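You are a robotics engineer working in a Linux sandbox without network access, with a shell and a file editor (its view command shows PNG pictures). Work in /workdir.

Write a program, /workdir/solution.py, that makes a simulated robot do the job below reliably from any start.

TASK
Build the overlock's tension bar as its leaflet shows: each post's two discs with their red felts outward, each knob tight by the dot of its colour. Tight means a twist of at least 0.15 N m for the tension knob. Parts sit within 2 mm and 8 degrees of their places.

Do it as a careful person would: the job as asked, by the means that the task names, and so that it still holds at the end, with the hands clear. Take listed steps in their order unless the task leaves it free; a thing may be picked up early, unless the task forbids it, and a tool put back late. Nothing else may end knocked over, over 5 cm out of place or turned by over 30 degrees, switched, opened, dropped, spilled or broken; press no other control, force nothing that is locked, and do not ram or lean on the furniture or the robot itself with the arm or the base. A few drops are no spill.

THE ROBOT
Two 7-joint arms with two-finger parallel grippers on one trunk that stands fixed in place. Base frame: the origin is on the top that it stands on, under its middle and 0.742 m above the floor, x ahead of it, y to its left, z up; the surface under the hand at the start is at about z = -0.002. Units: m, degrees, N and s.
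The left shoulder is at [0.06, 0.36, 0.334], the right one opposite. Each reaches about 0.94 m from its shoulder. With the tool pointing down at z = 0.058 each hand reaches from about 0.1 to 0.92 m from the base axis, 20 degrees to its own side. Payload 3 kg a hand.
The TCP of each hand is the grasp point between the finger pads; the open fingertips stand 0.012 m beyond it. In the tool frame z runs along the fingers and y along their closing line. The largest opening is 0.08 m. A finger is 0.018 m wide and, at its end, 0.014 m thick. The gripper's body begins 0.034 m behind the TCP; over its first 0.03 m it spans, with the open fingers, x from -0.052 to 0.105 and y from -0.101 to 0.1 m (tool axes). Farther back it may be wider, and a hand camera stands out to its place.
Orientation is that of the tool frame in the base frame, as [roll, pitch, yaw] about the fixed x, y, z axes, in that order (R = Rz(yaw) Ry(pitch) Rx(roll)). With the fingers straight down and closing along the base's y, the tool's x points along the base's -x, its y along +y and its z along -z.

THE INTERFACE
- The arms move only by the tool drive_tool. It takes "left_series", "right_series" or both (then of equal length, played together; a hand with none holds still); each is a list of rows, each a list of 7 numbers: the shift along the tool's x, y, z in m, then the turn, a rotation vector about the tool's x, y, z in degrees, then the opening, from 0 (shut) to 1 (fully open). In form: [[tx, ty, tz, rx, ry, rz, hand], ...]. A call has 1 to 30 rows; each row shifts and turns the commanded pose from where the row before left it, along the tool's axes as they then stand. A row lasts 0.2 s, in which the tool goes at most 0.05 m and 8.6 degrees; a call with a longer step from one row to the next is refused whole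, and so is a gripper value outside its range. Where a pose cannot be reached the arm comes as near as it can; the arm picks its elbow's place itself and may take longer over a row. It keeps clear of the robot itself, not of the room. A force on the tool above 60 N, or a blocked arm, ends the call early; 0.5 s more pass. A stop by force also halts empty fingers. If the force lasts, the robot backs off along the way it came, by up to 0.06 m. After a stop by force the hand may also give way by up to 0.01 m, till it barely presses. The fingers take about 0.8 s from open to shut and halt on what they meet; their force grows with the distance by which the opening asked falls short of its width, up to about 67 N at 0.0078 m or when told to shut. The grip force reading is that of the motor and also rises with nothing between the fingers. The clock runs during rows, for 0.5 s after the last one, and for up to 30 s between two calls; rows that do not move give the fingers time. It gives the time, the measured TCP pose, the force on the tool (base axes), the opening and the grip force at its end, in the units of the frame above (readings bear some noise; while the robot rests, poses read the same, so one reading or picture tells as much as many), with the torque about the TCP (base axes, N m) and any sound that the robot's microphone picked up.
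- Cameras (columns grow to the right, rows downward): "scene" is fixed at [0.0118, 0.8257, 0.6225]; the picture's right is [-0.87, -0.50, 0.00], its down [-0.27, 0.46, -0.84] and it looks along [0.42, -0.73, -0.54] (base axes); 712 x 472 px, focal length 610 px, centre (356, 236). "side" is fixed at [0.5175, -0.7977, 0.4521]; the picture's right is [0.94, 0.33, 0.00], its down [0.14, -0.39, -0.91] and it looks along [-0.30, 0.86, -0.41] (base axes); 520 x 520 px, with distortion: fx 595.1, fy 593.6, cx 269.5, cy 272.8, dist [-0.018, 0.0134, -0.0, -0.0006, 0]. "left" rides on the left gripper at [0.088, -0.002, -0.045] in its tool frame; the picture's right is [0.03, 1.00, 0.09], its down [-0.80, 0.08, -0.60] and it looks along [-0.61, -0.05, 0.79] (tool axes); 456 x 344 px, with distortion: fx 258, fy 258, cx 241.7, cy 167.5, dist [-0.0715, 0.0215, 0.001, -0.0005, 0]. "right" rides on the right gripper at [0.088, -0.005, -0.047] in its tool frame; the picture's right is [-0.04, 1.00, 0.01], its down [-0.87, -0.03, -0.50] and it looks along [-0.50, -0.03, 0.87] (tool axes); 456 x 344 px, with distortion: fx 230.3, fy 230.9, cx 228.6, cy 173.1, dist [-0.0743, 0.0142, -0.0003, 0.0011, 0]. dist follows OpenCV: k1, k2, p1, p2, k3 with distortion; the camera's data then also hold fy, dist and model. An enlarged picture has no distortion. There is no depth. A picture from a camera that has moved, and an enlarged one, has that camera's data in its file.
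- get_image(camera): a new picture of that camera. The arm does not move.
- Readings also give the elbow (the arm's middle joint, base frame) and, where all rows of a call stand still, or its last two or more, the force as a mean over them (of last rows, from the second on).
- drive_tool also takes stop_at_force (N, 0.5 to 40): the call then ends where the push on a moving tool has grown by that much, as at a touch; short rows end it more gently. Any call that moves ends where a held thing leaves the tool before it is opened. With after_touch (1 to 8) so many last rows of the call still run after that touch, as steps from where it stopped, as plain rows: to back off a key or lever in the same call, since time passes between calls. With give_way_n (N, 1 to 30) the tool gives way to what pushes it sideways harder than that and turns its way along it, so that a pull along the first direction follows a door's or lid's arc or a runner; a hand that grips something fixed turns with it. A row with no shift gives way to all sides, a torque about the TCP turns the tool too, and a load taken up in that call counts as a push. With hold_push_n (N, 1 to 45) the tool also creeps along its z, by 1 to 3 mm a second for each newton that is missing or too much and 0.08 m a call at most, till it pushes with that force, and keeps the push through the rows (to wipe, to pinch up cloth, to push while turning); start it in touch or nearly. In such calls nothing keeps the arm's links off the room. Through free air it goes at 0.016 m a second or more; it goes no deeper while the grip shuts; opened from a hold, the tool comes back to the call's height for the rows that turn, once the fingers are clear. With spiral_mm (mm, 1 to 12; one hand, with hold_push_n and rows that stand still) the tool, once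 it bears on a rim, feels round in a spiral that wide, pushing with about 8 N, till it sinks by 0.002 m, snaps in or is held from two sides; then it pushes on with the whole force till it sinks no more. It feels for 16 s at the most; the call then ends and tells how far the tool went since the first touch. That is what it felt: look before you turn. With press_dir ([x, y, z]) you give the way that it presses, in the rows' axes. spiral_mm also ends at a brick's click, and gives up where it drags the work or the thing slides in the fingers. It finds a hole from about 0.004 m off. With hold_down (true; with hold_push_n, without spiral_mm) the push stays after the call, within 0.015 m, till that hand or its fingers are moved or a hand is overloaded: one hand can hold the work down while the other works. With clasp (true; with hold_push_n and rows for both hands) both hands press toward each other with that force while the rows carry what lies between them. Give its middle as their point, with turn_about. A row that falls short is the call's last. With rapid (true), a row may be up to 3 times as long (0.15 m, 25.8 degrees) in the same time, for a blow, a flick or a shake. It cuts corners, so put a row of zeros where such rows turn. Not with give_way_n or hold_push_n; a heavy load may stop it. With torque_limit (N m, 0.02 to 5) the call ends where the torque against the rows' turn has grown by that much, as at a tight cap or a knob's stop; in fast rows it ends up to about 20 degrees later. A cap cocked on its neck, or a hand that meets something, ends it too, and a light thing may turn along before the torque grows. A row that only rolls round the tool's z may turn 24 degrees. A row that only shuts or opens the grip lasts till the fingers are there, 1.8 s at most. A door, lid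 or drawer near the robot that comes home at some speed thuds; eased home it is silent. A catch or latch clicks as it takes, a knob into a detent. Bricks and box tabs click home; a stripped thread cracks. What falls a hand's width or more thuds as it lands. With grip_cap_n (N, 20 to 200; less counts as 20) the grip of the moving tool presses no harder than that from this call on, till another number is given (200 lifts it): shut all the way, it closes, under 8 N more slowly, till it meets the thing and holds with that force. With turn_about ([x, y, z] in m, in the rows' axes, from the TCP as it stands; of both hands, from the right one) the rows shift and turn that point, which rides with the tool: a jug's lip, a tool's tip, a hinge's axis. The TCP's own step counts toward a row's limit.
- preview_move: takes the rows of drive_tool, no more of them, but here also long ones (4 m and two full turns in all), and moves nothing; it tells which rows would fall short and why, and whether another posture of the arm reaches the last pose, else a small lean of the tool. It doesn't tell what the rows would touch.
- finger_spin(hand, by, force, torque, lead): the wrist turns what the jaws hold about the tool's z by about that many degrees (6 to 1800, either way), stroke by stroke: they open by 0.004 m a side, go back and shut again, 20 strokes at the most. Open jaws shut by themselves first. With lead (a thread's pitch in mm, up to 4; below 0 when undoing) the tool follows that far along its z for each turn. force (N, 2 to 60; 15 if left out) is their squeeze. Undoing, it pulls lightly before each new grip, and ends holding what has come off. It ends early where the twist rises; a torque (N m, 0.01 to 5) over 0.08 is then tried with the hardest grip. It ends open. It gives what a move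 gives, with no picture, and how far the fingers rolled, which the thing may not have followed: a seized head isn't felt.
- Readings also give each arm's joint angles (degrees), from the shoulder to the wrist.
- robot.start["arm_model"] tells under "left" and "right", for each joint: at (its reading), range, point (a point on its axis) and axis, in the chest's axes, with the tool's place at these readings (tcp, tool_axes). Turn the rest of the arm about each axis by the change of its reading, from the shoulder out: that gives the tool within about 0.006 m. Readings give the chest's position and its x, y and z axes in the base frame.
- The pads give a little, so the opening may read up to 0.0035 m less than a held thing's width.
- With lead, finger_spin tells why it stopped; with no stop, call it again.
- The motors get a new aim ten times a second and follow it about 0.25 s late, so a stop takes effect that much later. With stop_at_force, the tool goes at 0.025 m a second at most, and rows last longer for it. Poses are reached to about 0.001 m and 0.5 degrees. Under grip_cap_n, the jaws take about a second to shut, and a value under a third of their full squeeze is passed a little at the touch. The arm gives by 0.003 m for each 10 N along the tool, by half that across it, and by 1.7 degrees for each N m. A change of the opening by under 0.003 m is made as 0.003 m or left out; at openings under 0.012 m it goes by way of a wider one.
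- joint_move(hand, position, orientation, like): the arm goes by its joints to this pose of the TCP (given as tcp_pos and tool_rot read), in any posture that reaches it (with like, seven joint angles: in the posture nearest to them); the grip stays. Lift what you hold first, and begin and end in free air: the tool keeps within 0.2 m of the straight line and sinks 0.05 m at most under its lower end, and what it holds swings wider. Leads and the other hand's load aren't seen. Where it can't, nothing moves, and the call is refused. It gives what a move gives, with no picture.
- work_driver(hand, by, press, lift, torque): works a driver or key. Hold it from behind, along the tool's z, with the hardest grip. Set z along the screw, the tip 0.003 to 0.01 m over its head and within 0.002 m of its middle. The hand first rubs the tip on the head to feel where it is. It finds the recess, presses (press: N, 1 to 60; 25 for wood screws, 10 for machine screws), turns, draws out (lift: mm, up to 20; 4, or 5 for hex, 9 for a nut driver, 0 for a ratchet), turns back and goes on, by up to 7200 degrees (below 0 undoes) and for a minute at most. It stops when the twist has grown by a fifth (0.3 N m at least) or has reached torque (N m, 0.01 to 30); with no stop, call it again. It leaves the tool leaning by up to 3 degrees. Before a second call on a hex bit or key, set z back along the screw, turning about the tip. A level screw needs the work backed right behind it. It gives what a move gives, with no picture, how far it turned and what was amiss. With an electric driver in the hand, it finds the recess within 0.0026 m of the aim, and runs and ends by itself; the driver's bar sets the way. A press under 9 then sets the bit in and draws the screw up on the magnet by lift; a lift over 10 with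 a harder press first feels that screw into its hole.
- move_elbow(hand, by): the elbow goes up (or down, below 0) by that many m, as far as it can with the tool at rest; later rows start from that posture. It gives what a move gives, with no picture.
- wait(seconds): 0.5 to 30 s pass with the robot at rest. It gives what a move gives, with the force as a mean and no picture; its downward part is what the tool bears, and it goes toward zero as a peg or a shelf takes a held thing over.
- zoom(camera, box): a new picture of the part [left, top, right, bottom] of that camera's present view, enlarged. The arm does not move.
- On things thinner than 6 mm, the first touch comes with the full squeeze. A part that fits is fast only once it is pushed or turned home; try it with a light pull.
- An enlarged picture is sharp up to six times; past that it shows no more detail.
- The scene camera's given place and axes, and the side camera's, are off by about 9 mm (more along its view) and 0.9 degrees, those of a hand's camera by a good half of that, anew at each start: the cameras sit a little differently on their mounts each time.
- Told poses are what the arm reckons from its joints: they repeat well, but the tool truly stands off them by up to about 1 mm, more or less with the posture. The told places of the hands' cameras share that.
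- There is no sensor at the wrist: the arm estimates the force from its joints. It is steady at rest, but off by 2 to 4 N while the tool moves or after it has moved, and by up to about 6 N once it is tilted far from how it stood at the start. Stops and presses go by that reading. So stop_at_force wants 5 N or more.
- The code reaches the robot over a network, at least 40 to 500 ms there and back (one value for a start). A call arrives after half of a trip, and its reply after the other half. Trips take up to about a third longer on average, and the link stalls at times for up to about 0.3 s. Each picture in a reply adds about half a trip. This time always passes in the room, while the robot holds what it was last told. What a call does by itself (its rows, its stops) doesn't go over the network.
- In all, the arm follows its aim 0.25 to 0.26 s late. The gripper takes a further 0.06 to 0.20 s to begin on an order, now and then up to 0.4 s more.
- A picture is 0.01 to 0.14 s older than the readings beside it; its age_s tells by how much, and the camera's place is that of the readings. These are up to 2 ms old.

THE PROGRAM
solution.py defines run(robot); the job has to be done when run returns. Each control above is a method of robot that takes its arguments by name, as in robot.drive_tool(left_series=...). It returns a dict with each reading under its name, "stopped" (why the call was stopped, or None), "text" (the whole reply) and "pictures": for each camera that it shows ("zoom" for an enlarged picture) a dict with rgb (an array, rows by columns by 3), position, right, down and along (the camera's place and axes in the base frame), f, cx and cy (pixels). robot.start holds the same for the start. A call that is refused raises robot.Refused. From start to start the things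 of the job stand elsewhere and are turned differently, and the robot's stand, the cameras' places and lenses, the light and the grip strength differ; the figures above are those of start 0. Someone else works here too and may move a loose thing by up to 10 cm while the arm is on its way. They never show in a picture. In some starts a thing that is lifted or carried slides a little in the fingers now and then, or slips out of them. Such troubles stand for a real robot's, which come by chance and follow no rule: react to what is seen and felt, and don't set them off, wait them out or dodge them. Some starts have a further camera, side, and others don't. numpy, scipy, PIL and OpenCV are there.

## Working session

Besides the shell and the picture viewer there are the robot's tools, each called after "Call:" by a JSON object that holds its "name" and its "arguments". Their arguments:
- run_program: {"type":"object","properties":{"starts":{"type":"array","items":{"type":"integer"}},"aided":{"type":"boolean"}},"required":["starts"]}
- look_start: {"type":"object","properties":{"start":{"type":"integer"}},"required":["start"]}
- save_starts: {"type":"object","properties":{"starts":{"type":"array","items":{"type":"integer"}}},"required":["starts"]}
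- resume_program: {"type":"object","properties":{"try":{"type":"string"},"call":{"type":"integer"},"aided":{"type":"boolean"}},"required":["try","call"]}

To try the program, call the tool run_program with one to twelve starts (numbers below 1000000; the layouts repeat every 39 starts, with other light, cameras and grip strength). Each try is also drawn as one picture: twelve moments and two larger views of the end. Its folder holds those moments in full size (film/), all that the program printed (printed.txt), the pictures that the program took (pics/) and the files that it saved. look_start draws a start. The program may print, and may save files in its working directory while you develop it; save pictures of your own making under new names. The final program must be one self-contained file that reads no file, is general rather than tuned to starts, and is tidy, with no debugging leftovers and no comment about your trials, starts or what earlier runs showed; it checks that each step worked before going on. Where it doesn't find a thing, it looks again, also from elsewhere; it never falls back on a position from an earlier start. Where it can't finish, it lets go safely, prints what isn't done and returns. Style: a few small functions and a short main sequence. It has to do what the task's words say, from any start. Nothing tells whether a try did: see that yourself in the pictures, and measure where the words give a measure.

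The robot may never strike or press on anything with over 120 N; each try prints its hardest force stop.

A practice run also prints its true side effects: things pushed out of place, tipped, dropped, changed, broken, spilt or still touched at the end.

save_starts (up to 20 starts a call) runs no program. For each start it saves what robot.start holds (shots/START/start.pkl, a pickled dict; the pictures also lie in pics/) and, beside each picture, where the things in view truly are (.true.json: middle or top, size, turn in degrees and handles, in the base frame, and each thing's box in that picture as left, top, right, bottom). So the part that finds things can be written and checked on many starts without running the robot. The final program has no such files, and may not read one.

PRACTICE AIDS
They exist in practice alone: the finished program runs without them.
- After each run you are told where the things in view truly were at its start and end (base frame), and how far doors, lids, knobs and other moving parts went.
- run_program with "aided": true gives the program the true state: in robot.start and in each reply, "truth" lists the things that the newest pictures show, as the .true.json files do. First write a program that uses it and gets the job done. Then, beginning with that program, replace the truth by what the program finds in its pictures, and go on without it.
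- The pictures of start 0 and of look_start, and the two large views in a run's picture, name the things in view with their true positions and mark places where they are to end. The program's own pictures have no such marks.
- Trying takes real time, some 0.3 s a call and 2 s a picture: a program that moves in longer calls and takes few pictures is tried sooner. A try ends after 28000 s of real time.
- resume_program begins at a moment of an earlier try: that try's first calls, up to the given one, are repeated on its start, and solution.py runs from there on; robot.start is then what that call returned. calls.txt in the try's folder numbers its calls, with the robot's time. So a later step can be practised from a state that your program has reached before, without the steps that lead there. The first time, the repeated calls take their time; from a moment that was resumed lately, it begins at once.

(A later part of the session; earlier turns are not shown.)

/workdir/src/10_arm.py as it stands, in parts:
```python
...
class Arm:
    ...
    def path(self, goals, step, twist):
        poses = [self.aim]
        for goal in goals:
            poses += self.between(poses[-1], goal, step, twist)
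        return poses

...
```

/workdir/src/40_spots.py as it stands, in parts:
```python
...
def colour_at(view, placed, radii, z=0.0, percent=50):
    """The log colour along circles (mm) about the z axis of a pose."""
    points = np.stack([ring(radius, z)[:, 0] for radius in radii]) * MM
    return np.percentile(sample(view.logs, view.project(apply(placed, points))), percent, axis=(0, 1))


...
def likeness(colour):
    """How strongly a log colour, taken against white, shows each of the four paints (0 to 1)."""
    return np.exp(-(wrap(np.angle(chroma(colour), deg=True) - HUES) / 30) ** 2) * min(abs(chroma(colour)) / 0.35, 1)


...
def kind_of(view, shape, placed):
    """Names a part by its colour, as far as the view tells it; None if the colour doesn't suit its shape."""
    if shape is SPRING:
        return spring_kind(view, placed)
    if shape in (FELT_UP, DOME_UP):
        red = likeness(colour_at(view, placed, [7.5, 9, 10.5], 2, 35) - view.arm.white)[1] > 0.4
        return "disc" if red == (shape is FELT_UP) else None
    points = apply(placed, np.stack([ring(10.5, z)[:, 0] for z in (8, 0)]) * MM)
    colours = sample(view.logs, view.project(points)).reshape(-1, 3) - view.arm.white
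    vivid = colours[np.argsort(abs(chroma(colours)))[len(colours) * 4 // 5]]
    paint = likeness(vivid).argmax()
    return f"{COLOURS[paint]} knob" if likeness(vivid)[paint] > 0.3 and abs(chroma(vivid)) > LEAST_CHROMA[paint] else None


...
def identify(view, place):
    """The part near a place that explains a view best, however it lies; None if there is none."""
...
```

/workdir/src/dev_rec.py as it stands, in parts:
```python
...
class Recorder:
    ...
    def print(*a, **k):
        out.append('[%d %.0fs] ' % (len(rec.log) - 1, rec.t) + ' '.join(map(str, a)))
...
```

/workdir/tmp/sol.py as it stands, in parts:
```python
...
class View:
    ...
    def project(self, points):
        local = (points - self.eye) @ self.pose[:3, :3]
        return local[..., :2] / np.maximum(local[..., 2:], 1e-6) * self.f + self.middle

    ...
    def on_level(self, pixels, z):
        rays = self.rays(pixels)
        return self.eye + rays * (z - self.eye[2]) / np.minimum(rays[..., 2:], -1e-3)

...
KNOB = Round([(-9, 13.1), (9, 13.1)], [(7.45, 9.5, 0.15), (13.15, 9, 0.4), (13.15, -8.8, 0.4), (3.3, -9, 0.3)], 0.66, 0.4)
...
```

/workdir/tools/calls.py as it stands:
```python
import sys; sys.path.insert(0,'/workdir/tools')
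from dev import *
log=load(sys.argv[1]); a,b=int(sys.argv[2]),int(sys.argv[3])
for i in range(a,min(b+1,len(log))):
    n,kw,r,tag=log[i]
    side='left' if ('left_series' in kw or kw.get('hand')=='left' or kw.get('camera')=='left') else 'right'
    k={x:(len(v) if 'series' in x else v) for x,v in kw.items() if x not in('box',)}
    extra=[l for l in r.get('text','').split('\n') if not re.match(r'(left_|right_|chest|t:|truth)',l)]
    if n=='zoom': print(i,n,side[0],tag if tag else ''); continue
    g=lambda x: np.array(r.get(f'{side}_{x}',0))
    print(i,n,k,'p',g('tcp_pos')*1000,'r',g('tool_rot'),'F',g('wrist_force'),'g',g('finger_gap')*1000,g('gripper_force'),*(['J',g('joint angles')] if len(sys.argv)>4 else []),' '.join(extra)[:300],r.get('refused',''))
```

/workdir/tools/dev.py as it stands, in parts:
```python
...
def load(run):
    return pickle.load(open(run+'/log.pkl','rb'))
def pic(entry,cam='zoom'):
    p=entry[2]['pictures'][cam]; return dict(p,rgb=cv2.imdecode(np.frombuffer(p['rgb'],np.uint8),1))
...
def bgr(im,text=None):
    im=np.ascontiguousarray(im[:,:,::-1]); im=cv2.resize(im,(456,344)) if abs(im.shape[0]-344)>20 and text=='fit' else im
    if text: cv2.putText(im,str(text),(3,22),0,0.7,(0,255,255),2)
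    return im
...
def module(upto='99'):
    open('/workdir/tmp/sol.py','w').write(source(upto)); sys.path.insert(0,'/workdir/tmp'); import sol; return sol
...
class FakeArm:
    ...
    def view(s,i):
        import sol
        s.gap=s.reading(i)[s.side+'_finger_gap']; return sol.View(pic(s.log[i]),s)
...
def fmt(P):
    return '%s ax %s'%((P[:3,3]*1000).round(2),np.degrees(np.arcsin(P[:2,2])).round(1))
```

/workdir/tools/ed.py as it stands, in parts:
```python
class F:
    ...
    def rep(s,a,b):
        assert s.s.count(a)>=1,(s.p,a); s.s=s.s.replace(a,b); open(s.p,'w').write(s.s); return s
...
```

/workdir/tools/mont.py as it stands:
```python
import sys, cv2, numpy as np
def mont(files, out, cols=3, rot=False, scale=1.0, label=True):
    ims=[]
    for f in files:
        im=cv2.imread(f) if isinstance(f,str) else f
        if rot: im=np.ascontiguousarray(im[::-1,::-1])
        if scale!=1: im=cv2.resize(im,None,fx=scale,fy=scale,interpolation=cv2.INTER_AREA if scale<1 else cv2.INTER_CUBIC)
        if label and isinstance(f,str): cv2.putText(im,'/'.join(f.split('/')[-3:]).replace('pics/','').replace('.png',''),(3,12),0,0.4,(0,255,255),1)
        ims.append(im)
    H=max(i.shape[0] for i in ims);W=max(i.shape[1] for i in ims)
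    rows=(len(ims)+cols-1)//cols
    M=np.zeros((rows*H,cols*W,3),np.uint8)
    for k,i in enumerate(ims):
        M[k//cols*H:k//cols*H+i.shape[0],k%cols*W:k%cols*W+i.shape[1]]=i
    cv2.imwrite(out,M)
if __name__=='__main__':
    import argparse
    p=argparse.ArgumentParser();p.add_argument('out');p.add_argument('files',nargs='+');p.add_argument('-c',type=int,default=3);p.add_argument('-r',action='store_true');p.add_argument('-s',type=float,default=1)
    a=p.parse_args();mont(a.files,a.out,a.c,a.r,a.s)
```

```bash
cd /workdir && cat src/70_work.py src/80_main.py
```

```text
# ---------------------------------------------------------------- the steps of the job

HEADINGS = range(0, 360, 15)
PITCHES = range(-36, 25, 6)
SLACK = 8 * MM
KNOB_GRIP, KNOB_GAP = pose(hanging(0).T, [0, 0, 2 * MM]), 2 * KNOB.radius + 12 * MM
POST_TOP = POSTS[0, 2]
TWIST = 0.28


def depth_for(shape):
    """How far beyond the TCP a part's middle is held, so that the fingertips stay above the pins of the boards."""
    return 3.5 * MM if shape in (FELT_UP, DOME_UP) else 19.5 * MM - shape.half


def grasps(bench, part, index):
    """The ways to take a part that is meant for a post, each with the fingers closing across its axis."""
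    tilt = angle_between(part.axis, UP)
    rotations = [swing(UP, part.axis) @ hanging(heading, pitch) for heading in HEADINGS for pitch in (0, -10, -20, -30) if tilt < 45]
    rotations += [hanging(bearing_of(part.axis) + back, pitch) for back in (0, 180) for pitch in PITCHES if tilt]
    post = pose(hanging(0), bench.on_post(index, POST_TOP))
    options = []
    for arm, rotation in itertools.product(bench.arms, rotations):
        askew = angle_between(rotation[:, 2], -part.axis)
        askew = min(askew, 180 - askew + 30 * (part.shape is not SPRING))
        depth = 7 * MM if tilt > 60 else depth_for(part.shape) + askew * 0.09 * MM
        tool = pose(rotation, part.place - rotation[:, 2] * depth)
        leaning = angle_between(rotation[:, 2], -UP) * (0.5 if arm.reach(tool) < NEAREST_REACH else 0.05)
        options.append((arm, tool, 1.5 * strain(arm, post) + leaning + np.interp(askew, [0, 40, 90], [0, 4, 18]) + 0.3 * (arm is not bench.arm)))
    return options


def pinpoint(bench, part, views):
    """Takes another view of a loose part and refines its pose; if it doesn't lie as it did, notes what is there instead."""
    views.append(bench.arm.look(part.place, 0.026))
    placed, score = catch(part.shape, part.pose, views[-1], [2, 2, 4, 8, 8, 8], 8 * MM, (0, -2, 2, -4, 4, -7, 7))
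    kind = kind_of(views[-1], part.shape, placed)
    print("   seen", kind, fmt(placed), "%.2f" % score)  # DEV
    other = identify(views[-1], part.place) if score < 0.75 or not kind else None
    if other and (other.score > score + 0.1 or not kind):
        print("   other", other.kind, name(other), fmt(other.pose), "%.2f" % other.score, check(bench, other))  # DEV
        bench.parts[bench.parts.index(part)] = other
        raise Trouble("it lies differently")
    if score < part.shape.least or not kind:
        bench.parts.remove(part)
        scan(bench, 0.3, part.place[1], 0.15)
        raise Trouble("it is no longer where it was")
    part.pose = fit(part.shape, placed, views, [2, 2, 2, 5, 5, 5], reaches=COARSE_TO_FINE[1:])[0]
    part.kind = part.kind if part.kind.endswith(kind) else kind


def grip(bench, arm, part):
    """Shuts an arm's fingers on a part; the face toward the wrist counts as its upper one from then on."""
    held = inverse(arm.pose) @ part.pose
    held = pose(swing(held[:3, 2], held[:3, 2] * [1, 0, 1]) @ held[:3, :3], held[:3, 3] * [1, 0, 1])
    require(held[2, 3] - part.shape.half < 11 * MM, "something keeps the fingers from it")
    arm.set_opening(0)
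    print("   gap %.1f" % (arm.gap * 1000), arm.joints)  # DEV
    require(-5 * MM < arm.gap - 2 * part.shape.radius < 1.5 * MM, "the fingers did not close on it")
    shape = part.shape
    if held[2, 2] > 0:
        shape, held = SPRING if shape is SPRING else shape.flipped, held @ pose(turn([180, 0, 0]))
    bench.arm, bench.held = arm, Part(shape, part.kind, held, part.score)


def pick(bench, kind, shape, index):
    """Takes a loose part between the fingers and lifts it."""
    part = find(bench, kind, shape)
    opening = 2 * shape.radius + SLACK
    tool = approach(bench, grasps(bench, part, index), opening, 0.03)
    arm, views, place, axis = bench.arm, [], part.place, part.axis

    def grasp():
        require(kind.endswith(part.kind), f"this is a {part.kind}")
        require(angle_between(axis, part.axis) < 12, "it lies differently")
        return pose(swing(axis, part.axis), part.place) @ shifted(tool, -place)

    arm.opening = opening
    if not arm.tucked:
        arm.go(*route(bench, arm, tool)[:-1])
        pinpoint(bench, part, views)
    arm.go(shifted(grasp(), UP * 0.03), step=0.02)
    pinpoint(bench, part, views)
    print("   part", fmt(part.pose), check(bench, part))  # DEV
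    arm.creep(grasp(), (0.014, 0))
    grip(bench, arm, part)
    bench.parts.remove(part)
    arm.go(shifted(arm.aim, UP * 0.03), step=0.006)
    inspect_held(bench)


def inspect_held(bench):
    """Measures anew how the part sits in the fingers; returns by how many degrees it has tipped."""
    arm, held = bench.arm, bench.held
    require(arm.gap > held.shape.radius, "it slipped out of the fingers")
    view, before = arm.look(apply(arm.pose, held.place), 0.019), held.pose
    for tips in ([0], range(-72, 73, 12)):
        guesses = [view.tool @ nudged(before, [0, 0, 0, 0, tip, 0]) for tip in tips]
        placed, score = best(catch(held.shape, guess, view, [1, 1, 3, 6, 6, 6], 7 * MM) for guess in guesses)
        if score > 0.7:
            break
    print("   held", fmt(inverse(view.tool) @ placed), "%.2f" % score, "on bar", fmt(inverse(bench.bar) @ placed))  # DEV
    require(score > 0.45, "it is not to be seen in the fingers")
    held.pose = inverse(view.tool) @ placed
    return angle_between(before[:3, 2], held.pose[:3, 2])


def set_down(bench):
    """Puts the held part on a bare, open place, so nearly upright that it settles on its end."""
    arm, held = bench.arm, bench.held
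    use(bench, arm)
    arm.go(*route(bench, arm, lookout(arm, 0.3, 0)))
    places, unrest = bare_places(arm.overview(), bench.table)
    room = length((places[:, None] - bench.obstacles(arm))[..., :2]).min(1)
    costs = 20 * unrest + np.interp(room, [0, 0.04, 0.08], [50, 5, 0]) + [3 * strain(arm, pose(hanging(0), place)) for place in places]
    opening, options = 2 * held.shape.radius + SLACK, []
    for index, heading, pitch in itertools.product(np.argsort(costs)[:6], HEADINGS[::2], PITCHES):
        axis, offset = (hanging(heading, pitch) @ held.pose[:3, 2:]).T
        tool = pose(hanging(heading, pitch), places[index] + UP * (held.shape.half * axis[2] + held.shape.radius * length(axis[:2])) - offset)
        options.append((arm, tool, costs[index] - costs.min() + 0.25 * angle_between(axis, UP) + 50 * (arm.reach(tool) < NEAREST_REACH)))
    tool = approach(bench, options, opening, 0.03)
    arm.go(*route(bench, arm, shifted(tool, UP * 0.03)), step=0.02)
    arm.creep(tool, (0,))
    bench.parts.append(Part(held.shape, held.kind, pose(place=apply(arm.pose, held.place)), held.score))
    bench.held = None
    arm.set_opening(opening)
    arm.go(shifted(arm.aim, UP * 0.03), step=0.01)


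def turn_over(bench):
    """Passes the held part to the other hand, which takes it from its other face."""
    giver, taker, held = bench.arm, bench.other(bench.arm), bench.held
    opening = 2 * held.shape.radius + 12 * MM
    use(bench, giver)
    go_to_middle(bench, giver)
    taker.set_opening(opening)
    try:
        for arm, joints in zip((giver, taker), FACING_JOINTS):
            arm.swing_to(joints)
        inspect_held(bench)
        placed = giver.pose @ held.pose
        along, across = placed[:3, 2], unit(np.cross(placed[:3, 2], giver.pose[:3, 1]))
        across *= np.sign(across @ taker.pose[:3, 1])
        tool = pose(np.transpose([np.cross(across, along), across, along]), placed[:3, 3] - along * depth_for(held.shape))
        require(length(turn_of(inverse(taker.pose) @ tool)) < 45, "it sits too far askew to be passed on")
        taker.go(shifted(tool, along * -0.035), step=0.01)
        taker.go(shifted(tool, taker.aim[:3, 3] - taker.place), step=0.005, stop_at_force=10)
        grip(bench, taker, Part(held.shape, held.kind, placed, held.score))
    finally:
        bench.other(bench.arm).set_opening(opening)
        for arm, joints in ((bench.other(bench.arm), REST_JOINTS), (bench.arm, USUAL_JOINTS)):
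            arm.move(arm.aim @ pose(place=UP * -0.05), step=0.01)
            arm.swing_to(joints)
    inspect_held(bench)


def refit_bar(bench, index):
    """Measures the bar anew about one post; if it is not where it was, finds it again and gives up this attempt."""
    near = [i for i in range(4) if abs(i - index) < 2]
    views = [bench.arm.look(apply(bench.bar, (DOTS[i] + POSTS[i]) / 2), 0.032) for i in near]
    views.append(bench.arm.look(bench.on_post(index, POST_TOP), 0.014))
    spread = [4, 4, 0.5, 0.15, 0.15, 2]
    guesses = [bench.bar] + [catch(bench.bar_shape, bench.bar, view, [4, 4, 0.01, 0.01, 0.01, 2], 10 * MM, (0,))[0] for view in views]
    placed, score = best(fit(bench.bar_shape, guess, views, spread, reaches=COARSE_TO_FINE) for guess in guesses)
    print("   bar", (apply(placed, POSTS[index]) - apply(bench.bar, POSTS[index])) * 1000, fmt(placed), "yaw %.1f" % bearing_of(placed[:, 0]), "%.2f" % score)  # DEV
    if score < 0.5 or abs(placed[2, 3] - bench.bar[2, 3]) > 2.5 * MM:
        untuck(bench, bench.arm)
        bench.bar = levelled(seek_bar(bench)[0])
        raise Trouble("the bar is no longer where it was")
    bench.bar = levelled(placed @ pose(place=POSTS[index])) @ pose(place=-POSTS[index])


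def seat_of(bench, shape, index):
    """The height above the bar at which the next part's middle comes to rest on a post."""
    return shape.half + (POST_TOP - 0.7 * MM if shape is KNOB else bench.bar_shape.stacks[index])


def thread(bench, index):
    """Lowers the held part over a post as far as it goes, and lets go."""
    arm, held = bench.arm, bench.held
    width, mouth, seat = 2 * held.shape.radius, POST_TOP + held.shape.half, seat_of(bench, held.shape, index)
    hover = mouth + (18 + 0.7 * angle_between(held.pose[:3, 2], -UP)) * MM
    across = bearing_of(bench.bar[:, 1])
    options = [(arm, holding(held.pose, bench.on_post(index, seat), across + twist), 1 - np.cos(np.radians(2 * twist))) for twist in HEADINGS]
    heading = arm.polar(approach(bench, options, width + SLACK, hover - seat))[3]

    def at(height):
        return holding(held.pose, bench.on_post(index, height), heading)

    arm.go(*route(bench, arm, at(hover)))
    refit_bar(bench, index)
    inspect_held(bench)
    arm.creep(at(mouth), (9 * MM, 5 * MM))
    inspect_held(bench)
    arm.creep(at(mouth), (2 * MM,))
    for _ in range(4):
        miss = (at(mouth)[:3, 3] - arm.place) * [1, 1, 0]
        if length(miss) < 0.35 * MM:
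            break
        arm.go(shifted(arm.aim, 0.7 * miss - UP * 0.2 * MM))
        print("   settle", ((arm.place - at(mouth)[:3, 3]) * 1000).round(2))  # DEV
    arm.move(shifted(arm.aim, UP * (at(mouth - 3 * MM)[2, 3] - arm.place[2])), step=1.5 * MM, stop_at_force=6)
    require(inspect_held(bench) < 6, "it caught on the post's end")
    if held.shape is not KNOB:
        arm.move(shifted(arm.aim, UP * (at(seat + 0.5 * MM)[2, 3] - arm.place[2])), step=0.004, stop_at_force=7)
        print("   down", ((arm.place - at(seat)[:3, 3]) * 1000).round(2))  # DEV
        require(arm.place[2] < at(mouth - 6 * MM)[2, 3], "it does not go over the post")
    arm.set_opening(width + SLACK)
    bench.held = None
    arm.go(raised(arm.aim, at(hover)[2, 3]), step=0.015)


def sight_on_post(bench, shape, index, height):
    """The pose of a part that should be on a post at about this height, or None if no such part is there."""
    guess = pose(place=bench.on_post(index, height))
    view = bench.arm.look(guess[:3, 3], 0.022)
    placed, score = catch(shape, guess, view, [2, 2, 3, 3, 3, 1], 8 * MM)
    print("   on post", kind_of(view, shape, placed), fmt(inverse(bench.bar @ pose(place=FEET[index])) @ placed), "%.2f" % score)  # DEV
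    return placed if score > shape.least and kind_of(view, shape, placed) else None


def withdraw(bench):
    """After a mishap: opens the fingers unless they still hold the part, and rises straight up."""
    arm = bench.arm
    if bench.held and arm.gap < bench.held.shape.radius:
        bench.held = None
    if not bench.held:
        arm.set_opening(max(arm.opening, min(arm.gap + SLACK, FULL_GAP)))
    arm.move(raised(arm.aim, np.interp(arm.polar(arm.aim)[0], [0.16, 0.22], [0.055, 0.1]) if arm.tucked else TRAVEL_HEIGHT), step=0.01)


def persist(bench, what, step, *arguments):
    """Tries a step until it works, getting clear after each mishap."""
    bench.tried = []
    for _ in range(12):
        try:
            return step(bench, *arguments)
        except (Trouble, bench.robot.Refused) as trouble:
            print(f"{what}: {trouble}")
            withdraw(bench)
    raise Trouble(f"{what} failed again and again")


def hover_over(bench, index):
    """Brings an empty hand over a post, by choice that of an arm which is well stretched, and measures the bar there."""
    tools = [holding(KNOB_GRIP, bench.on_post(index, seat_of(bench, KNOB, index)), heading) for heading in HEADINGS]
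    tool = approach(bench, [(arm, tool, 40 * max(0.52 - arm.reach(tool), 0)) for arm in bench.arms for tool in tools], KNOB_GAP, 0.035)
    bench.arm.opening = KNOB_GAP
    bench.arm.go(*route(bench, bench.arm, shifted(tool, UP * 0.035)))
    refit_bar(bench, index)


def confirm(bench, shape, index):
    """Whether the next part is to be seen in its place on a post; if so, it counts as mounted."""
    seat = seat_of(bench, shape, index)
    if sight_on_post(bench, shape, index, seat) is None:
        return False
    bench.bar_shape.stacks[index] = seat + shape.half
    return True


def mount(bench, kind, shape, index):
    """Puts a part on a post with the right face up, and makes sure that it sits there."""
    print("MOUNT", kind, index, name(Part(shape, kind, None, 0)))  # DEV
    if not bench.held and any(length((tool[:3, 3] - bench.on_post(index, 0))[:2]) < 0.02 for _, tool in bench.tried):
        hover_over(bench, index)
        if confirm(bench, shape, index):
            return
    if not bench.held:
        pick(bench, kind, shape, index)
    if angle_between(bench.held.pose[:3, 2], -UP) > 38:
        set_down(bench)
        bench.tried = []
        raise Trouble("it had to be stood upright first")
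    if bench.held.shape is not shape:
        turn_over(bench)
    thread(bench, index)
    require(confirm(bench, shape, index), "it is not to be seen on its post")


def tighten(bench, index):
    """Screws a knob down until it takes the twist."""
    print("TIGHTEN", index)  # DEV
    hover_over(bench, index)
    arm, place = bench.arm, follow_knob(bench, index)
    for turns in range(6):
        stopped = arm.creep(holding(KNOB_GRIP, place, arm.polar(arm.pose)[3]), (0,) if turns else (0.022, 0))
        require(not stopped or arm.place[2] < place[2] + 6 * MM, "something keeps the fingers from it")
        reply = bench.robot.finger_spin(hand=arm.side, by=720, lead=1.0, torque=TWIST)
        arm.read(reply, resync=True)
        print("   spin", arm.side, arm.place * 1000, arm.joints, extra(reply))  # DEV
        arm.set_opening(KNOB_GAP)
        place = follow_knob(bench, index)
        if "torque asked for" in reply["text"] and place[2] < bench.on_post(index, 43 * MM)[2]:
            arm.go(shifted(arm.aim, UP * 0.035), step=0.01)
            return
    raise Trouble("it does not get tight")


def follow_knob(bench, index):
    """Where a knob is on its post; the loose bar may have gone along with it."""
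    placed = sight_on_post(bench, KNOB, index, bench.bar_shape.stacks[index] - KNOB.half)
    require(placed is not None, "it is not on its post")
    offset = placed[:3, 3] - bench.on_post(index, 0)
    bench.bar = shifted(bench.bar, offset * [1, 1, 0])
    bench.bar_shape.stacks[index] = offset[2] + KNOB.half
    return placed[:3, 3]


# ---------------------------------------------------------------- the job

SPRINGS = {"yellow": "black", "red": "black", "green": "white", "blue": "white"}


def leaflet_steps():
    """The leaflet's steps in their order: what each is, its function and its arguments."""
    for layer, shape in (("disc", DOME_UP), ("disc", FELT_UP), ("{spring} spring", SPRING), ("{colour} knob", KNOB)):
        for index, colour in enumerate(COLOURS):
            kind = layer.format(spring=SPRINGS[colour], colour=colour)
            which = {DOME_UP: "lower ", FELT_UP: "upper "}.get(shape, "")
            yield f"the {which}{kind} on the {colour} post", mount, kind, shape, index
            if shape is KNOB:
                yield f"tightening the {kind}", tighten, index


def leave(bench):
    if bench.held:
        set_down(bench)
    use(bench, bench.arm)
    park(bench, bench.arm)


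def run(robot):
    bench, steps = Bench(robot), list(leaflet_steps())
    try:
        survey(bench)
        print("PARTS", len(bench.parts), *sorted("%s:%.2f" % (p.kind[:4], p.score) for p in bench.parts))  # DEV
        if STOP == "survey": return  # DEV
        while steps:
            persist(bench, *steps[0])
            del steps[0]
    except (Trouble, robot.Refused) as trouble:
        print(f"Giving up: {trouble}. Not done:", ", ".join(step[0] for step in steps))
    with suppress(Trouble, robot.Refused):
        if bench.leaflets:
            persist(bench, "getting clear", leave)
    print("DONE" if not steps else "FAILED")  # DEV
```

```bash
cd /workdir && cat src/dev_rec.py tmp/exp_drop.py; cat tools/tail.sh; cat tools/show.py tools/sum.py tools/ed.py; ls tools; wc -l runs/031_start4/out.txt
```

```text
import pickle as _pickle, time as _time, traceback as _tb
class Recorder:
    def __init__(s, robot):
        s._r = robot; s.start = robot.start; s.Refused = robot.Refused; s.log = [('start', {}, s._pack(robot.start), None)]; s.tag = None; s.kept = {}; s.truth = robot.start.get('truth'); s.t = 0
    def _pack(s, r):
        r = dict(r); r['pictures'] = {k: dict(v, rgb=cv2.imencode('.jpg', v['rgb'], [cv2.IMWRITE_JPEG_QUALITY, 96, cv2.IMWRITE_JPEG_SAMPLING_FACTOR, cv2.IMWRITE_JPEG_SAMPLING_FACTOR_444])[1].tobytes()) for k, v in r.get('pictures', {}).items()}
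        return r
    def __getattr__(s, name):
        f = getattr(s._r, name)
        def call(**kw):
            try: r = f(**kw)
            except s._r.Refused as e:
                s.log.append((name, kw, {'refused': str(e)}, s.tag)); raise
            s.log.append((name, kw, s._pack(r), s.tag)); s.truth = r.get('truth'); s.t = r.get('t', s.t); s.last = r
            return r
        return call
    def keep(s, key, value): s.kept[key] = value
    def save(s):
        _pickle.dump(s.kept, open('kept.pkl', 'wb'))
        _pickle.dump(s.log, open('log.pkl', 'wb'))
def fmt(P): return '%s ax %s' % ((P[:3, 3] * 1000).round(2), np.degrees(np.arcsin(P[:2, 2])).round(1))
def name(p): return {FELT_UP: 'felt', DOME_UP: 'dome', SPRING: 'spri', KNOB: 'knob'}.get(p.shape, 'bonk')
def extra(r): return " ".join(l for l in r["text"].split("\n") if not l.startswith(("left", "right", "chest", "truth", "t:")))[:300]
def check(bench, part):
    T = [t for t in bench.robot.truth or [] if 'centre' in t]
    if not T: return ''
    t = min(T, key=lambda t: length(t['centre'] - part.place)); d = (part.place - t['centre']) * 1000
    return 'TRUE %s %s %s' % (t['name'], t['tilt'], d.round(1)) if length(d[:2]) < 15 else 'TRUE none'
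_run = run
def run(robot):
    np.set_printoptions(precision=4, suppress=True, linewidth=200)
    rec = Recorder(robot); t0 = _time.time()
    import builtins, io
    global print
    out = []
    def print(*a, **k):
        out.append('[%d %.0fs] ' % (len(rec.log) - 1, rec.t) + ' '.join(map(str, a)))
    try: _run(rec)
    except Exception: out.append(_tb.format_exc()); out.append('CRASH ' + out[-1].strip().split('\n')[-1])
    finally:
        rec.save(); open('out.txt', 'w').write('\n'.join(out) + '\n'); builtins.print('real %.0f s' % (_time.time() - t0), out[-1][:100] if out else '')
def spill(bench, kind, shape, place, heading, pitch, flip=False):
    print("SPILL", kind, pitch, flip)
    if not bench.held: pick(bench, kind, shape, 1)
    if flip and bench.held.shape is shape: turn_over(bench)
    arm = bench.arm; untuck(bench, arm)
    place = np.array(place); heading = bearing_of(place - arm.base) + heading * arm.sign
    arm.go(*route(bench, arm, pose(hanging(heading), raised(pose(place=place), 0.19)[:3, 3])), pose(hanging(heading, pitch), raised(pose(place=place), 0.19)[:3, 3]), pose(hanging(heading, pitch), place))
    arm.set_opening(0.04); bench.held = None
    arm.go(raised(arm.aim, 0.19), pose(hanging(heading), raised(arm.aim, 0.19)[:3, 3]))
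def free_places(bench):
    obs = bench.obstacles(bench.arms[0]); obs = obs[obs[:, 2] < 0.1][:, :2]; out = []
    grid = np.array([(x, y) for x in np.arange(0.24, 0.45, 0.01) for y in np.arange(-0.22, 0.22, 0.01)])
    n, o = bench.leaflets
    for _ in range(6):
        d = np.minimum(length(grid[:, None] - obs).min(1), grid @ n[:2] - o - 0.03)
        out.append(grid[d.argmax()]); obs = np.r_[obs, out]
    return out
def run(robot):
    bench = Bench(robot); survey(bench); P = free_places(bench); print("PLACES", P)
    jobs = [("black spring", SPRING, [*P[0], 0.19], -70, -75), ("yellow knob", KNOB, [*P[1], 0.19], -70, -78), ("disc", DOME_UP, [*P[2], 0.08], 0, 0), ("disc", FELT_UP, [*P[3], 0.08], 0, 0),
            ("red knob", KNOB, [*P[4], 0.06], 0, 0, True)]
    for job in jobs:
        try: spill(bench, *job)
        except Trouble as t: print("!", t); withdraw(bench); leave(bench)
    print("SPILT")
    for y in (0.24, 0.08, -0.08, -0.24): scan(bench, 0.3, y)
    bench.keepers = [p for p in bench.parts if min(length(p.place[:2] - q) for q in P[:5]) < 0.04]
    for p in bench.parts: p.score = 1 if p in bench.keepers else 0.01
    for kind, shape, i in (("disc", DOME_UP, 0), ("disc", FELT_UP, 0), ("black spring", SPRING, 0), ("yellow knob", KNOB, 0), ("red knob", KNOB, 1)):
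        try: persist(bench, "the " + kind, mount, kind, shape, i)
        except Trouble as t: print("!", t); leave(bench)
    persist(bench, "the pick", pick, "disc", FELT_UP, 2); persist(bench, "the disc", mount, "disc", DOME_UP, 2)
    leave(bench); print("DONE")
#!/bin/bash
# tail.sh RUN from to : the log without routine lines
awk -v a=$2 -v b=$3 '{n=substr($1,2)+0} n>=a && n<=b && !/creep [1-9]|settle|bar \[.*yaw|   down|   seen|stop:/ && !(/spot/ && / (0|180) \[/ && !/bonk/) && !(/held/ && p) {print} {if (/held/) p=1; else if (/gap|MOUNT/) p=0}' $1/out.txt | sed 's/ on bar.*//; s/  */ /g' | cut -c1-${4:-120}
import sys; sys.path.insert(0,'/workdir/tools')
from dev import *
log=load(sys.argv[1]); ix=[]
for a in sys.argv[2:]:
    ix+=list(range(int(a.split('-')[0]),int(a.split('-')[-1])+1))
ims=[bgr(cv2.resize(pic(log[i])['rgb'],(400,300)),i) for i in ix if i<len(log) and log[i][0]=='zoom']
mont(ims,'/workdir/tmp/a.png',min(4,len(ims)))
import sys,re,collections
for f in sys.argv[1:]:
    L=open(f+'/out.txt').read().split('\n')
    print('==',f,[l for l in L if l][-1][:80], [l.split('] ')[1][:8] for l in L if 'PARTS' in l])
    C=collections.OrderedDict()
    for l in L:
        if re.search(r'\] (the |tight|Giving|LOST|!|getting|spill)',l): C.setdefault(re.sub(r'\d+','#',l.split('] ',1)[1])[:125],[]).append(l.split()[0][1:])
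    for k,v in C.items(): print('   ',','.join(v[:3]),'x%d'%len(v) if len(v)>3 else '',k)
class F:
    def __init__(s,n):
        import glob; s.p=glob.glob('/workdir/src/'+n+'*')[0]; s.s=open(s.p).read()
    def rep(s,a,b):
        assert s.s.count(a)>=1,(s.p,a); s.s=s.s.replace(a,b); open(s.p,'w').write(s.s); return s
    def span(s,a,b,new):
        i=s.s.index(a); j=s.s.index(b,i+1) if b else len(s.s); s.s=s.s[:i]+new+s.s[j:]; open(s.p,'w').write(s.s); return s
calls.py
dev.py
dump.py
dump2.py
ed.py
mont.py
show.py
stats.py
sum.py
tail.sh
269 runs/031_start4/out.txt
```

```bash
cd /workdir && grep -n "MOUNT\|SPILL\|no hand\|Giving" runs/031_start4/out.txt | head -40; tail -40 runs/031_start4/out.txt | cut -c1-200
```

```text
34:[113 138s] SPILL black spring -75 False
48:[135 198s] SPILL yellow knob -78 False
57:[156 243s] SPILL disc 0 False
66:[170 273s] SPILL disc 0 False
75:[183 296s] SPILL red knob 0 True
105:[249 401s] MOUNT disc 0 dome
127:[274 446s] MOUNT disc 0 dome
141:[293 473s] MOUNT disc 0 felt
161:[319 512s] MOUNT black spring 0 spri
180:[345 549s] MOUNT yellow knob 0 knob
181:[345 549s] the yellow knob: no hand can get there
182:[347 553s] MOUNT yellow knob 0 knob
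183:[347 553s] the yellow knob: no hand can get there
184:[349 556s] MOUNT yellow knob 0 knob
185:[349 556s] the yellow knob: no hand can get there
186:[351 559s] MOUNT yellow knob 0 knob
187:[351 559s] the yellow knob: no hand can get there
188:[353 562s] MOUNT yellow knob 0 knob
189:[353 562s] the yellow knob: no hand can get there
190:[355 565s] MOUNT yellow knob 0 knob
191:[355 565s] the yellow knob: no hand can get there
192:[357 568s] MOUNT yellow knob 0 knob
193:[357 568s] the yellow knob: no hand can get there
194:[359 571s] MOUNT yellow knob 0 knob
195:[359 571s] the yellow knob: no hand can get there
196:[361 574s] MOUNT yellow knob 0 knob
197:[361 574s] the yellow knob: no hand can get there
198:[363 576s] MOUNT yellow knob 0 knob
199:[363 576s] the yellow knob: no hand can get there
200:[365 579s] MOUNT yellow knob 0 knob
201:[365 579s] the yellow knob: no hand can get there
202:[367 582s] MOUNT yellow knob 0 knob
203:[367 582s] the yellow knob: no hand can get there
205:[371 593s] MOUNT red knob 1 knob
251:[469 740s] MOUNT disc 2 dome
[436 690s]    gap 25.8 [ 27.4 -17.9   5.8 153.3 116.2  68.3 -92.6]
[442 704s]    held [-0.78 -0.14  8.77] ax [-0.3  0.6] 0.92 on bar [-100.11   66.91  165.84] ax [0.5 0.4]
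[443 704s]   option left cost 0.6 (best 0.6) reach 0.36 lean 1 room 18.4 [   0.362   -55.0081    0.0719 -162.6461]
[448 708s]    bar [0.525  0.189  0.2427] [276.82  33.95  16.82] ax [-0.1  0.1] yaw -72.4 0.88
[449 708s]    held [-0.82 -0.06  8.82] ax [-0.   0.4] 0.94 on bar [-31.39  -0.87  66.04] ax [-0.3  0.7]
[450 714s]    creep 9 [-0.59 -0.69  0.1 ]
[451 715s]    creep 5 [ 1.01 -0.49  0.  ]
[452 715s]    held [-0.96 -0.11  8.9 ] ax [-0.1  0.6] 0.94 on bar [-30.73   0.57  52.29] ax [0.  0.1]
[453 717s]    creep 2 [-0.53  0.98 -0.17]
[454 719s]    settle [ 0.07 -0.12  1.73]
[455 720s]    stop: stopped in row 4 (left hand): the force on the tool changed by as much as was asked; the commanded pose now lies on the row's line, as far along as th [268.1  63.9  71.9] [  58.8  
[456 720s]    held [-0.97 -0.11  8.99] ax [-0.6  0.8] 0.94 on bar [-31.04  -0.33  46.19] ax [ 0.3 -0.4]
[459 724s]    on post red knob [ 0.13  0.2  46.72] ax [ 0.1 -0.2] 0.94
[460 724s]   option left cost 0.3 (best 0.3) reach 0.64 lean 0 room 23.7 [   0.6366  -59.1096    0.0166 -105.    ]
[462 728s]    seen disc [ 386.63 -185.52   13.51] ax [-0.   0.2] 0.88
[464 731s]    seen disc [ 386.8  -185.88   13.41] ax [-0.1  0.1] 0.94
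[464 731s]    part [ 386.83 -185.38   13.81] ax [-0.2 -0.2] TRUE tension disc 180 [-0.2 -0.4  0.8]
[465 734s]    creep 14 [ 0.47 -0.12 -0.11]
[466 736s]    creep 0 [ 0.37 -0.82  0.29]
[467 738s]    gap 24.0 [ 65.1  43.4  -6.  105.2   8.4  31.6 -51.6]
[469 740s]    held [ 0.67 -0.02  3.81] ax [-0.5 -0. ] 0.88 on bar [241.68  38.85  26.88] ax [ 0.  -0.1]
[469 740s] MOUNT disc 2 dome
[474 754s]    held [0.5  0.04 3.9 ] ax [-0.4 -0. ] 0.90 on bar [ 29.27  95.58 361.22] ax [-72.2  17.8]
[477 761s]    gap 24.0 [ 28.5 -16.9   6.7 151.9 117.9  66.9 -92.9]
[483 774s]    held [0.03 0.03 3.68] ax [ 0.9 -0.5] 0.88 on bar [186.03 -23.8  171.5 ] ax [ 1.2 -0. ]
[484 774s]   option right cost 12.8 (best 12.8) reach 0.43 lean 1 room -0.6 [  0.4287  58.1838   0.0304 242.6001]
[489 781s]    bar [-0.8938 -0.5638 -0.4054] [275.92  33.42  16.34] ax [0.1 0.1] yaw -72.6 0.92
[490 781s]    held [ 0.28 -0.04  3.54] ax [ 0.5 -0.8] 0.84 on bar [30.31  1.06 59.94] ax [-0.2 -0.3]
[491 786s]    creep 9 [ 0.21 -0.47  0.2 ]
[492 788s]    creep 5 [-0.09  0.63 -0.8 ]
[493 788s]    held [ 0.45 -0.06  3.44] ax [ 0.4 -0.8] 0.85 on bar [30.32  0.14 45.15] ax [-0.2  0.1]
[494 790s]    creep 2 [-0.33 -0.82  0.5 ]
[495 791s]    settle [-0.03  0.78  2.3 ]
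[496 793s]    settle [ 0.47 -0.42  1.3 ]
[497 794s]    settle [-0.83 -0.12  1.3 ]
[498 795s]    settle [ 0.67 -0.32  1.3 ]
[500 797s]    held [ 0.06 -0.03  3.69] ax [ 0.5 -0.8] 0.91 on bar [31.57  0.34 37.46] ax [-0.2  0.2]
[501 800s]    down [ 0.52 -0.47  0.45]
[504 804s]    on post disc [0.1  0.44 9.91] ax [-0.2  0.1] 0.87
[506 814s] DONE
```

```bash
cd /workdir && grep -n "LEAF\|yellow" runs/031_start4/out.txt | cut -c1-200 | head; cat tools/dev.py; python3 tools/calls.py runs/031_start4 344 348 | cut -c1-400
```

```text
7:[36 41s] LEAF (array([-0.8455, -0.1874,  0.5   ]), np.float64(-0.44712320684837986))
14:[56 69s]     spot yellow knob knob [310.17 403.3    6.64] ax [-0.  0.] 0.91 TRUE tension knob 0 [ 0.2  0.3 -5.4]
21:[91 110s] LEAF (array([-0.8455, -0.1874,  0.5   ]), np.float64(-0.4470776774432388))
48:[135 198s] SPILL yellow knob -78 False
51:[141 212s]    seen yellow knob [309.87 402.43  12.21] ax [0.  0.6] 0.94
91:[218 365s]     spot yellow knob knob [434.37 265.    14.49] ax [ 1.5 84.4] 0.92 TRUE tension knob 90 [-2.6  1.   7.5]
180:[345 549s] MOUNT yellow knob 0 knob
181:[345 549s] the yellow knob: no hand can get there
182:[347 553s] MOUNT yellow knob 0 knob
183:[347 553s] the yellow knob: no hand can get there
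import sys, glob, pickle, re, cv2, numpy as np
sys.path.insert(0,'/workdir/tools')
from mont import mont
np.set_printoptions(precision=3,suppress=True,linewidth=200)
def load(run):
    return pickle.load(open(run+'/log.pkl','rb'))
def pic(entry,cam='zoom'):
    p=entry[2]['pictures'][cam]; return dict(p,rgb=cv2.imdecode(np.frombuffer(p['rgb'],np.uint8),1))
def start_of(log):
    s=dict(log[0][2]); s['pictures']={k:pic(log[0],k) for k in s['pictures']}; return s
class Stub:
    def __init__(s,log): s.start=start_of(log)
def bgr(im,text=None):
    im=np.ascontiguousarray(im[:,:,::-1]); im=cv2.resize(im,(456,344)) if abs(im.shape[0]-344)>20 and text=='fit' else im
    if text: cv2.putText(im,str(text),(3,22),0,0.7,(0,255,255),2)
    return im
def source(upto='99'):
    return ''.join(open(f).read() for f in sorted(glob.glob('/workdir/src/[0-9]*.py')) if f.split('/')[-1][:2]<=upto)
def module(upto='99'):
    open('/workdir/tmp/sol.py','w').write(source(upto)); sys.path.insert(0,'/workdir/tmp'); import sol; return sol
CAL0={'left':[0.314,-0.074,-0.589,-4.036,-0.079,-5.451,237.184,22.64,19.263,81.303],'right':[-0.101,0.384,-0.291,1.997,2.343,-4.327,236.893,22.243,19.324,81.015]}
def draw(v,pts,im=None,col=(0,255,0),k=1):
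    if im is None: im=cv2.resize(bgr(v.rgb),None,fx=k,fy=k,interpolation=cv2.INTER_CUBIC)
    for p in v.project(pts).reshape(-1,2):
        if np.abs(p).max()<5000: cv2.circle(im,tuple(np.int32(((p+0.5)*k-0.5)*16)),12,col,-1,cv2.LINE_AA,4)
    return im
class FakeArm:
    def __init__(s,log,side,C=np.eye(4)):
        import sol
        s.log,s.side=log,side
        e=[e for e in log if side in e[2].get('pictures',{})][0]
        s.mount=sol.inverse(s.tool(0))@sol.told_pose(e[2]['pictures'][side]); s.camera=s.mount@C
    def reading(s,i):
        while 'left_tcp_pos' not in s.log[i][2]: i-=1
        return s.log[i][2]
    def tool(s,i):
        import sol
        r=s.reading(i); return sol.pose(sol.Rotation.from_euler('xyz',r[s.side+'_tool_rot'],degrees=True).as_matrix(),r[s.side+'_tcp_pos'])
    def view(s,i):
        import sol
        s.gap=s.reading(i)[s.side+'_finger_gap']; return sol.View(pic(s.log[i]),s)
def cal(x):
    import sol
    x=np.array(x); return sol.pose(sol.turn(x[:3]),x[3:6]*0.001)
def fmt(P):
    return '%s ax %s'%((P[:3,3]*1000).round(2),np.degrees(np.arcsin(P[:2,2])).round(1))
344 drive_tool {'right_series': 4} p [248.1 122.7  92.7] r [-179.8   -0.3   17.7] F [ 1.   0.4 -3.7] g 25.8 0.2 right joints allow a turn about the tool's z of: [280.0, -120.0] 
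345 zoom r 
346 drive_tool {'right_series': 2} p [248.  122.8  92.6] r [-179.8   -0.3   17.7] F [ 1.   0.4 -3.7] g 33.6 0.1 right joints allow a turn about the tool's z of: [280.0, -120.0] 
347 drive_tool {'right_series': 4} p [248.4 121.9 115.6] r [-179.8   -0.3   17.7] F [ 2.3  1.9 -3.5] g 33.6 0.1 right joints allow a turn about the tool's z of: [250.0, -120.0] 
348 drive_tool {'right_series': 2} p [248.4 121.9 115.4] r [-179.8   -0.3   17.7] F [ 2.2  1.9 -3.6] g 41.7 0.1 right joints allow a turn about the tool's z of: [250.0, -120.0] 
```

```bash
cd /workdir && ls runs/031_start4 runs/031_start4/film; tools/tail.sh runs/031_start9 195 360 150
```

```text
runs/031_start4:
calls.txt
film
film.png
kept.pkl
log.pkl
out.txt
pics
printed.txt
solution.py

runs/031_start4/film:
00_0s.png
01_26s.png
02_70s.png
03_94s.png
04_150s.png
05_189s.png
06_269s.png
07_334s.png
08_462s.png
09_575s.png
10_750s.png
11_814s.png
[197 249s] held [-0.35 0.11 10.32] ax [-0.2 -0.1] 0.92
[200 257s] SPILT
[212 266s] spot red knob bonk [245.4 147.25 13.13] ax [ 1.2 -2.2] 0.81 TRUE tension disc 180 [ 5.4 -3.7 17.1]
[221 278s] spot red knob bonk [309.65 -96.63 6.2 ] ax [-0.2 0.1] 0.96 TRUE tension knob 180 [0.7 1.4 3.2]
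[231 284s] spot blue knob knob [ 441.91 -233.31 9.54] ax [ 0.6 -0.1] 0.93 TRUE none
[236 284s] MOUNT disc 0 dome
[238 290s] option left cost 1.6 (best 1.6) reach 0.61 lean 0 room 21.4 [ 0.6109 -71.6716 0.0083 -120. ]
[243 300s] part [ 250.4 -220.03 -4.29] ax [-0. -0.] TRUE tension disc 0 [ 0.4 -0. -0.3]
[245 304s] creep 0 [ 0.4 -0.27 7.09]
[246 305s] gap 25.2 [ 63. 42.1 8.4 110.5 -12.4 28.2 -39.5]
[248 308s] held [-0.67 0.06 10.83] ax [1. 0.] 0.86
[249 308s] option left cost 0.8 (best 0.8) reach 0.32 lean 1 room 8.7 [ 0.3219 -67.3048 0.0372 -115.8868]
[264 322s] on post disc [0.07 0.05 9.51] ax [-0.2 0.5] 0.76
[264 322s] MOUNT disc 0 felt
[265 322s] option left cost 2.1 (best 2.1) reach 0.32 lean 0 room 11.4 [ 0.3226 1.3674 0.0167 -30. ]
[269 328s] part [382.88 367.9 12.67] ax [-0.5 0.1] TRUE tension disc 180 [ 0.9 -0.1 -0.3]
[271 331s] creep 0 [ 0.42 -0.2 -0.27]
[272 333s] gap 25.2 [ -0.6 17.5 1.4 165.5 8.3 -3. -37.6]
[274 335s] held [0.59 0.11 3.15] ax [ 0.3 -0.1] 0.89
[275 335s] option left cost 2.0 (best 2.0) reach 0.32 lean 0 room 5.0 [ 0.3229 -67.4288 0.0327 -115.8512]
[291 351s] on post disc [ 0.79 0.03 13.46] ax [-0.1 -0. ] 0.84
[291 351s] MOUNT black spring 0 spri
[293 356s] option right cost 1.8 (best 1.8) reach 0.39 lean 0 room 4.7 [ 0.3893 48.4986 0.0195 60. ]
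[297 363s] part [317.81 -68.23 2.07] ax [-0.1 -0.9] TRUE needle spring 180 [0.8 0.8 0.1]
[299 367s] creep 0 [-0.01 -0.17 0.33]
[300 368s] gap 16.4 [ 29.4 22.7 10.7 152.3 -38.8 6.7 17.6]
[302 370s] held [ 0.47 0.01 11.19] ax [ 0.5 -0.2] 0.94
[303 370s] option right cost 0.2 (best 0.2) reach 0.44 lean 1 room 19.2 [ 0.4406 73.6009 0.051 64.1343]
[322 387s] on post white spring [ 0.54 0.11 23.75] ax [-0. -0.5] 0.87
[322 387s] MOUNT yellow knob 0 knob
[323 387s] option right cost 3.9 (best 3.9) reach 0.46 lean 20 room 6.5 [ 0.5307 35.0279 0.0147 15. ]
[327 392s] part [497.72 -53.91 3.58] ax [-0.3 -0. ] TRUE tension knob 0 [0.7 0.1 0.6]
[329 396s] creep 0 [ 0.54 -0.1 -0.44]
[330 397s] gap 25.2 [ 49.8 36.5 -22.8 128.1 -74.4 -7.4 93.6]
[332 399s] held [ 1.11 -0.04 11.49] ax [-19.7 -0.1] 0.99
[332 399s] strayed right [ 41.2 29.5 -13.7 132.1 -68.8 -1.5 84.2]
[335 404s] option right cost 0.4 (best 0.4) reach 0.37 lean 20 room 16.6 [ 0.4378 73.7151 0.0744 64.078 ]
[349 417s] on post yellow knob [-0.25 -0.38 46.79] ax [-0.3 0.2] 0.95
[349 417s] MOUNT red knob 1 knob
[353 427s] spot red knob bonk [244.96 147.95 10.63] ax [ 1.1 -3.7] 0.84 TRUE tension disc 180 [ 5. -3.1 14.6]
[354 427s] spot spring spri [158.77 59.21 4.3 ] ax [18.3 4.8] 0.69 TRUE none
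```

```bash
cd /workdir && python3 - <<'E'
import sys; sys.path.insert(0,'tools')
from dev import *
a=load('runs/031_start9'); b=load('runs/031_start4')
ims=[bgr(cv2.resize(pic(a[i])['rgb'],(400,300)),i) for i in (212,221,353,354)]+[bgr(cv2.resize(pic(b[i])['rgb'],(400,300)),i) for i in (218,)]
ims.append(cv2.resize(cv2.imread('runs/031_start4/film/11_814s.png'),(400,300)))
mont(ims,'tmp/a.png',3)
E
```

```text
(no output)
```

View /workdir/tmp/a.png

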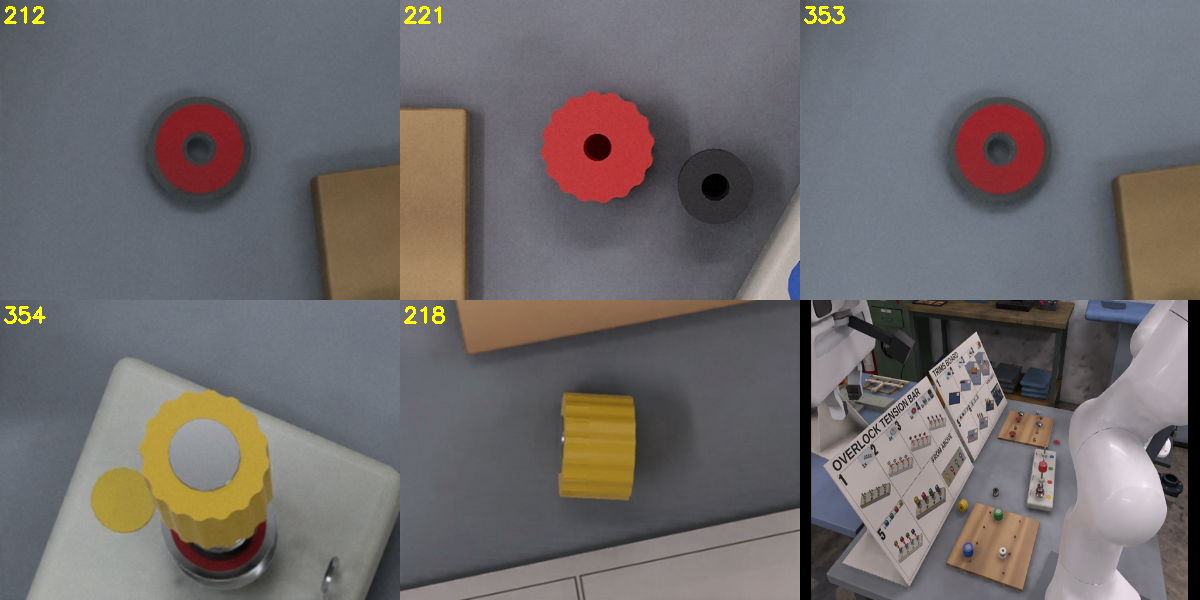

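```bash
cd /workdir && python3 - <<'E'
import sys; sys.path.insert(0,'tools')
from ed import F
F('40').rep('''    paint = likeness(vivid).argmax()
    return''','''    if shape is KNOB.flipped:
        vivid = colour_at(view, placed, [12], 9) - view.arm.white
    paint = likeness(vivid).argmax()
    return''')
from dev import *
sol=module()
log=load('runs/031_start9'); kept=pickle.load(open('runs/031_start9/kept.pkl','rb'))
for i,p in ((212,[245.4,147.25,13.13]),(353,[244.96,147.95,10.63]),(221,[309.65,-96.63,6.2]),(354,[158.77,59.21,4.3])):
    side=log[i][1]['camera']; arm=FakeArm(log,side); arm.camera,arm.white=kept[side]; v=arm.view(i)
    place=v.on_level(v.project(np.array(p)/1000),0.008)
    part=sol.identify(v,place); print(i,part and (part.kind,fmt(part.pose),part.score))
E
grep -h "stop:" runs/030_*/out.txt | grep -v "as much as was asked" | cut -c1-260 | head -5
```

```text
212 ('disc', '[241.6  150.47   3.99] ax [ 19.  -20.7]', np.float64(0.8021663989805092))
353 ('disc', '[241.53 150.23   3.83] ax [ 19.  -20.6]', np.float64(0.795413725106656))
221 ('red knob', '[309.46 -96.98   6.18] ax [-0.2  0.1]', np.float64(0.9618422915306973))
354 ('spring', '[158.49  58.89   4.01] ax [18.3  4.8]', np.float64(0.6886553572315975))
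[193 241s]    stop: stopped in row 17 (left hand): the force on the tool passed its limit at 70 N (the readings are from after the stop) (hand on the other arm); the comm [395.8 -24.8 381.3] [  2.1  39.6  59.5  76.8  -4.4 124.9 -32. ]
```

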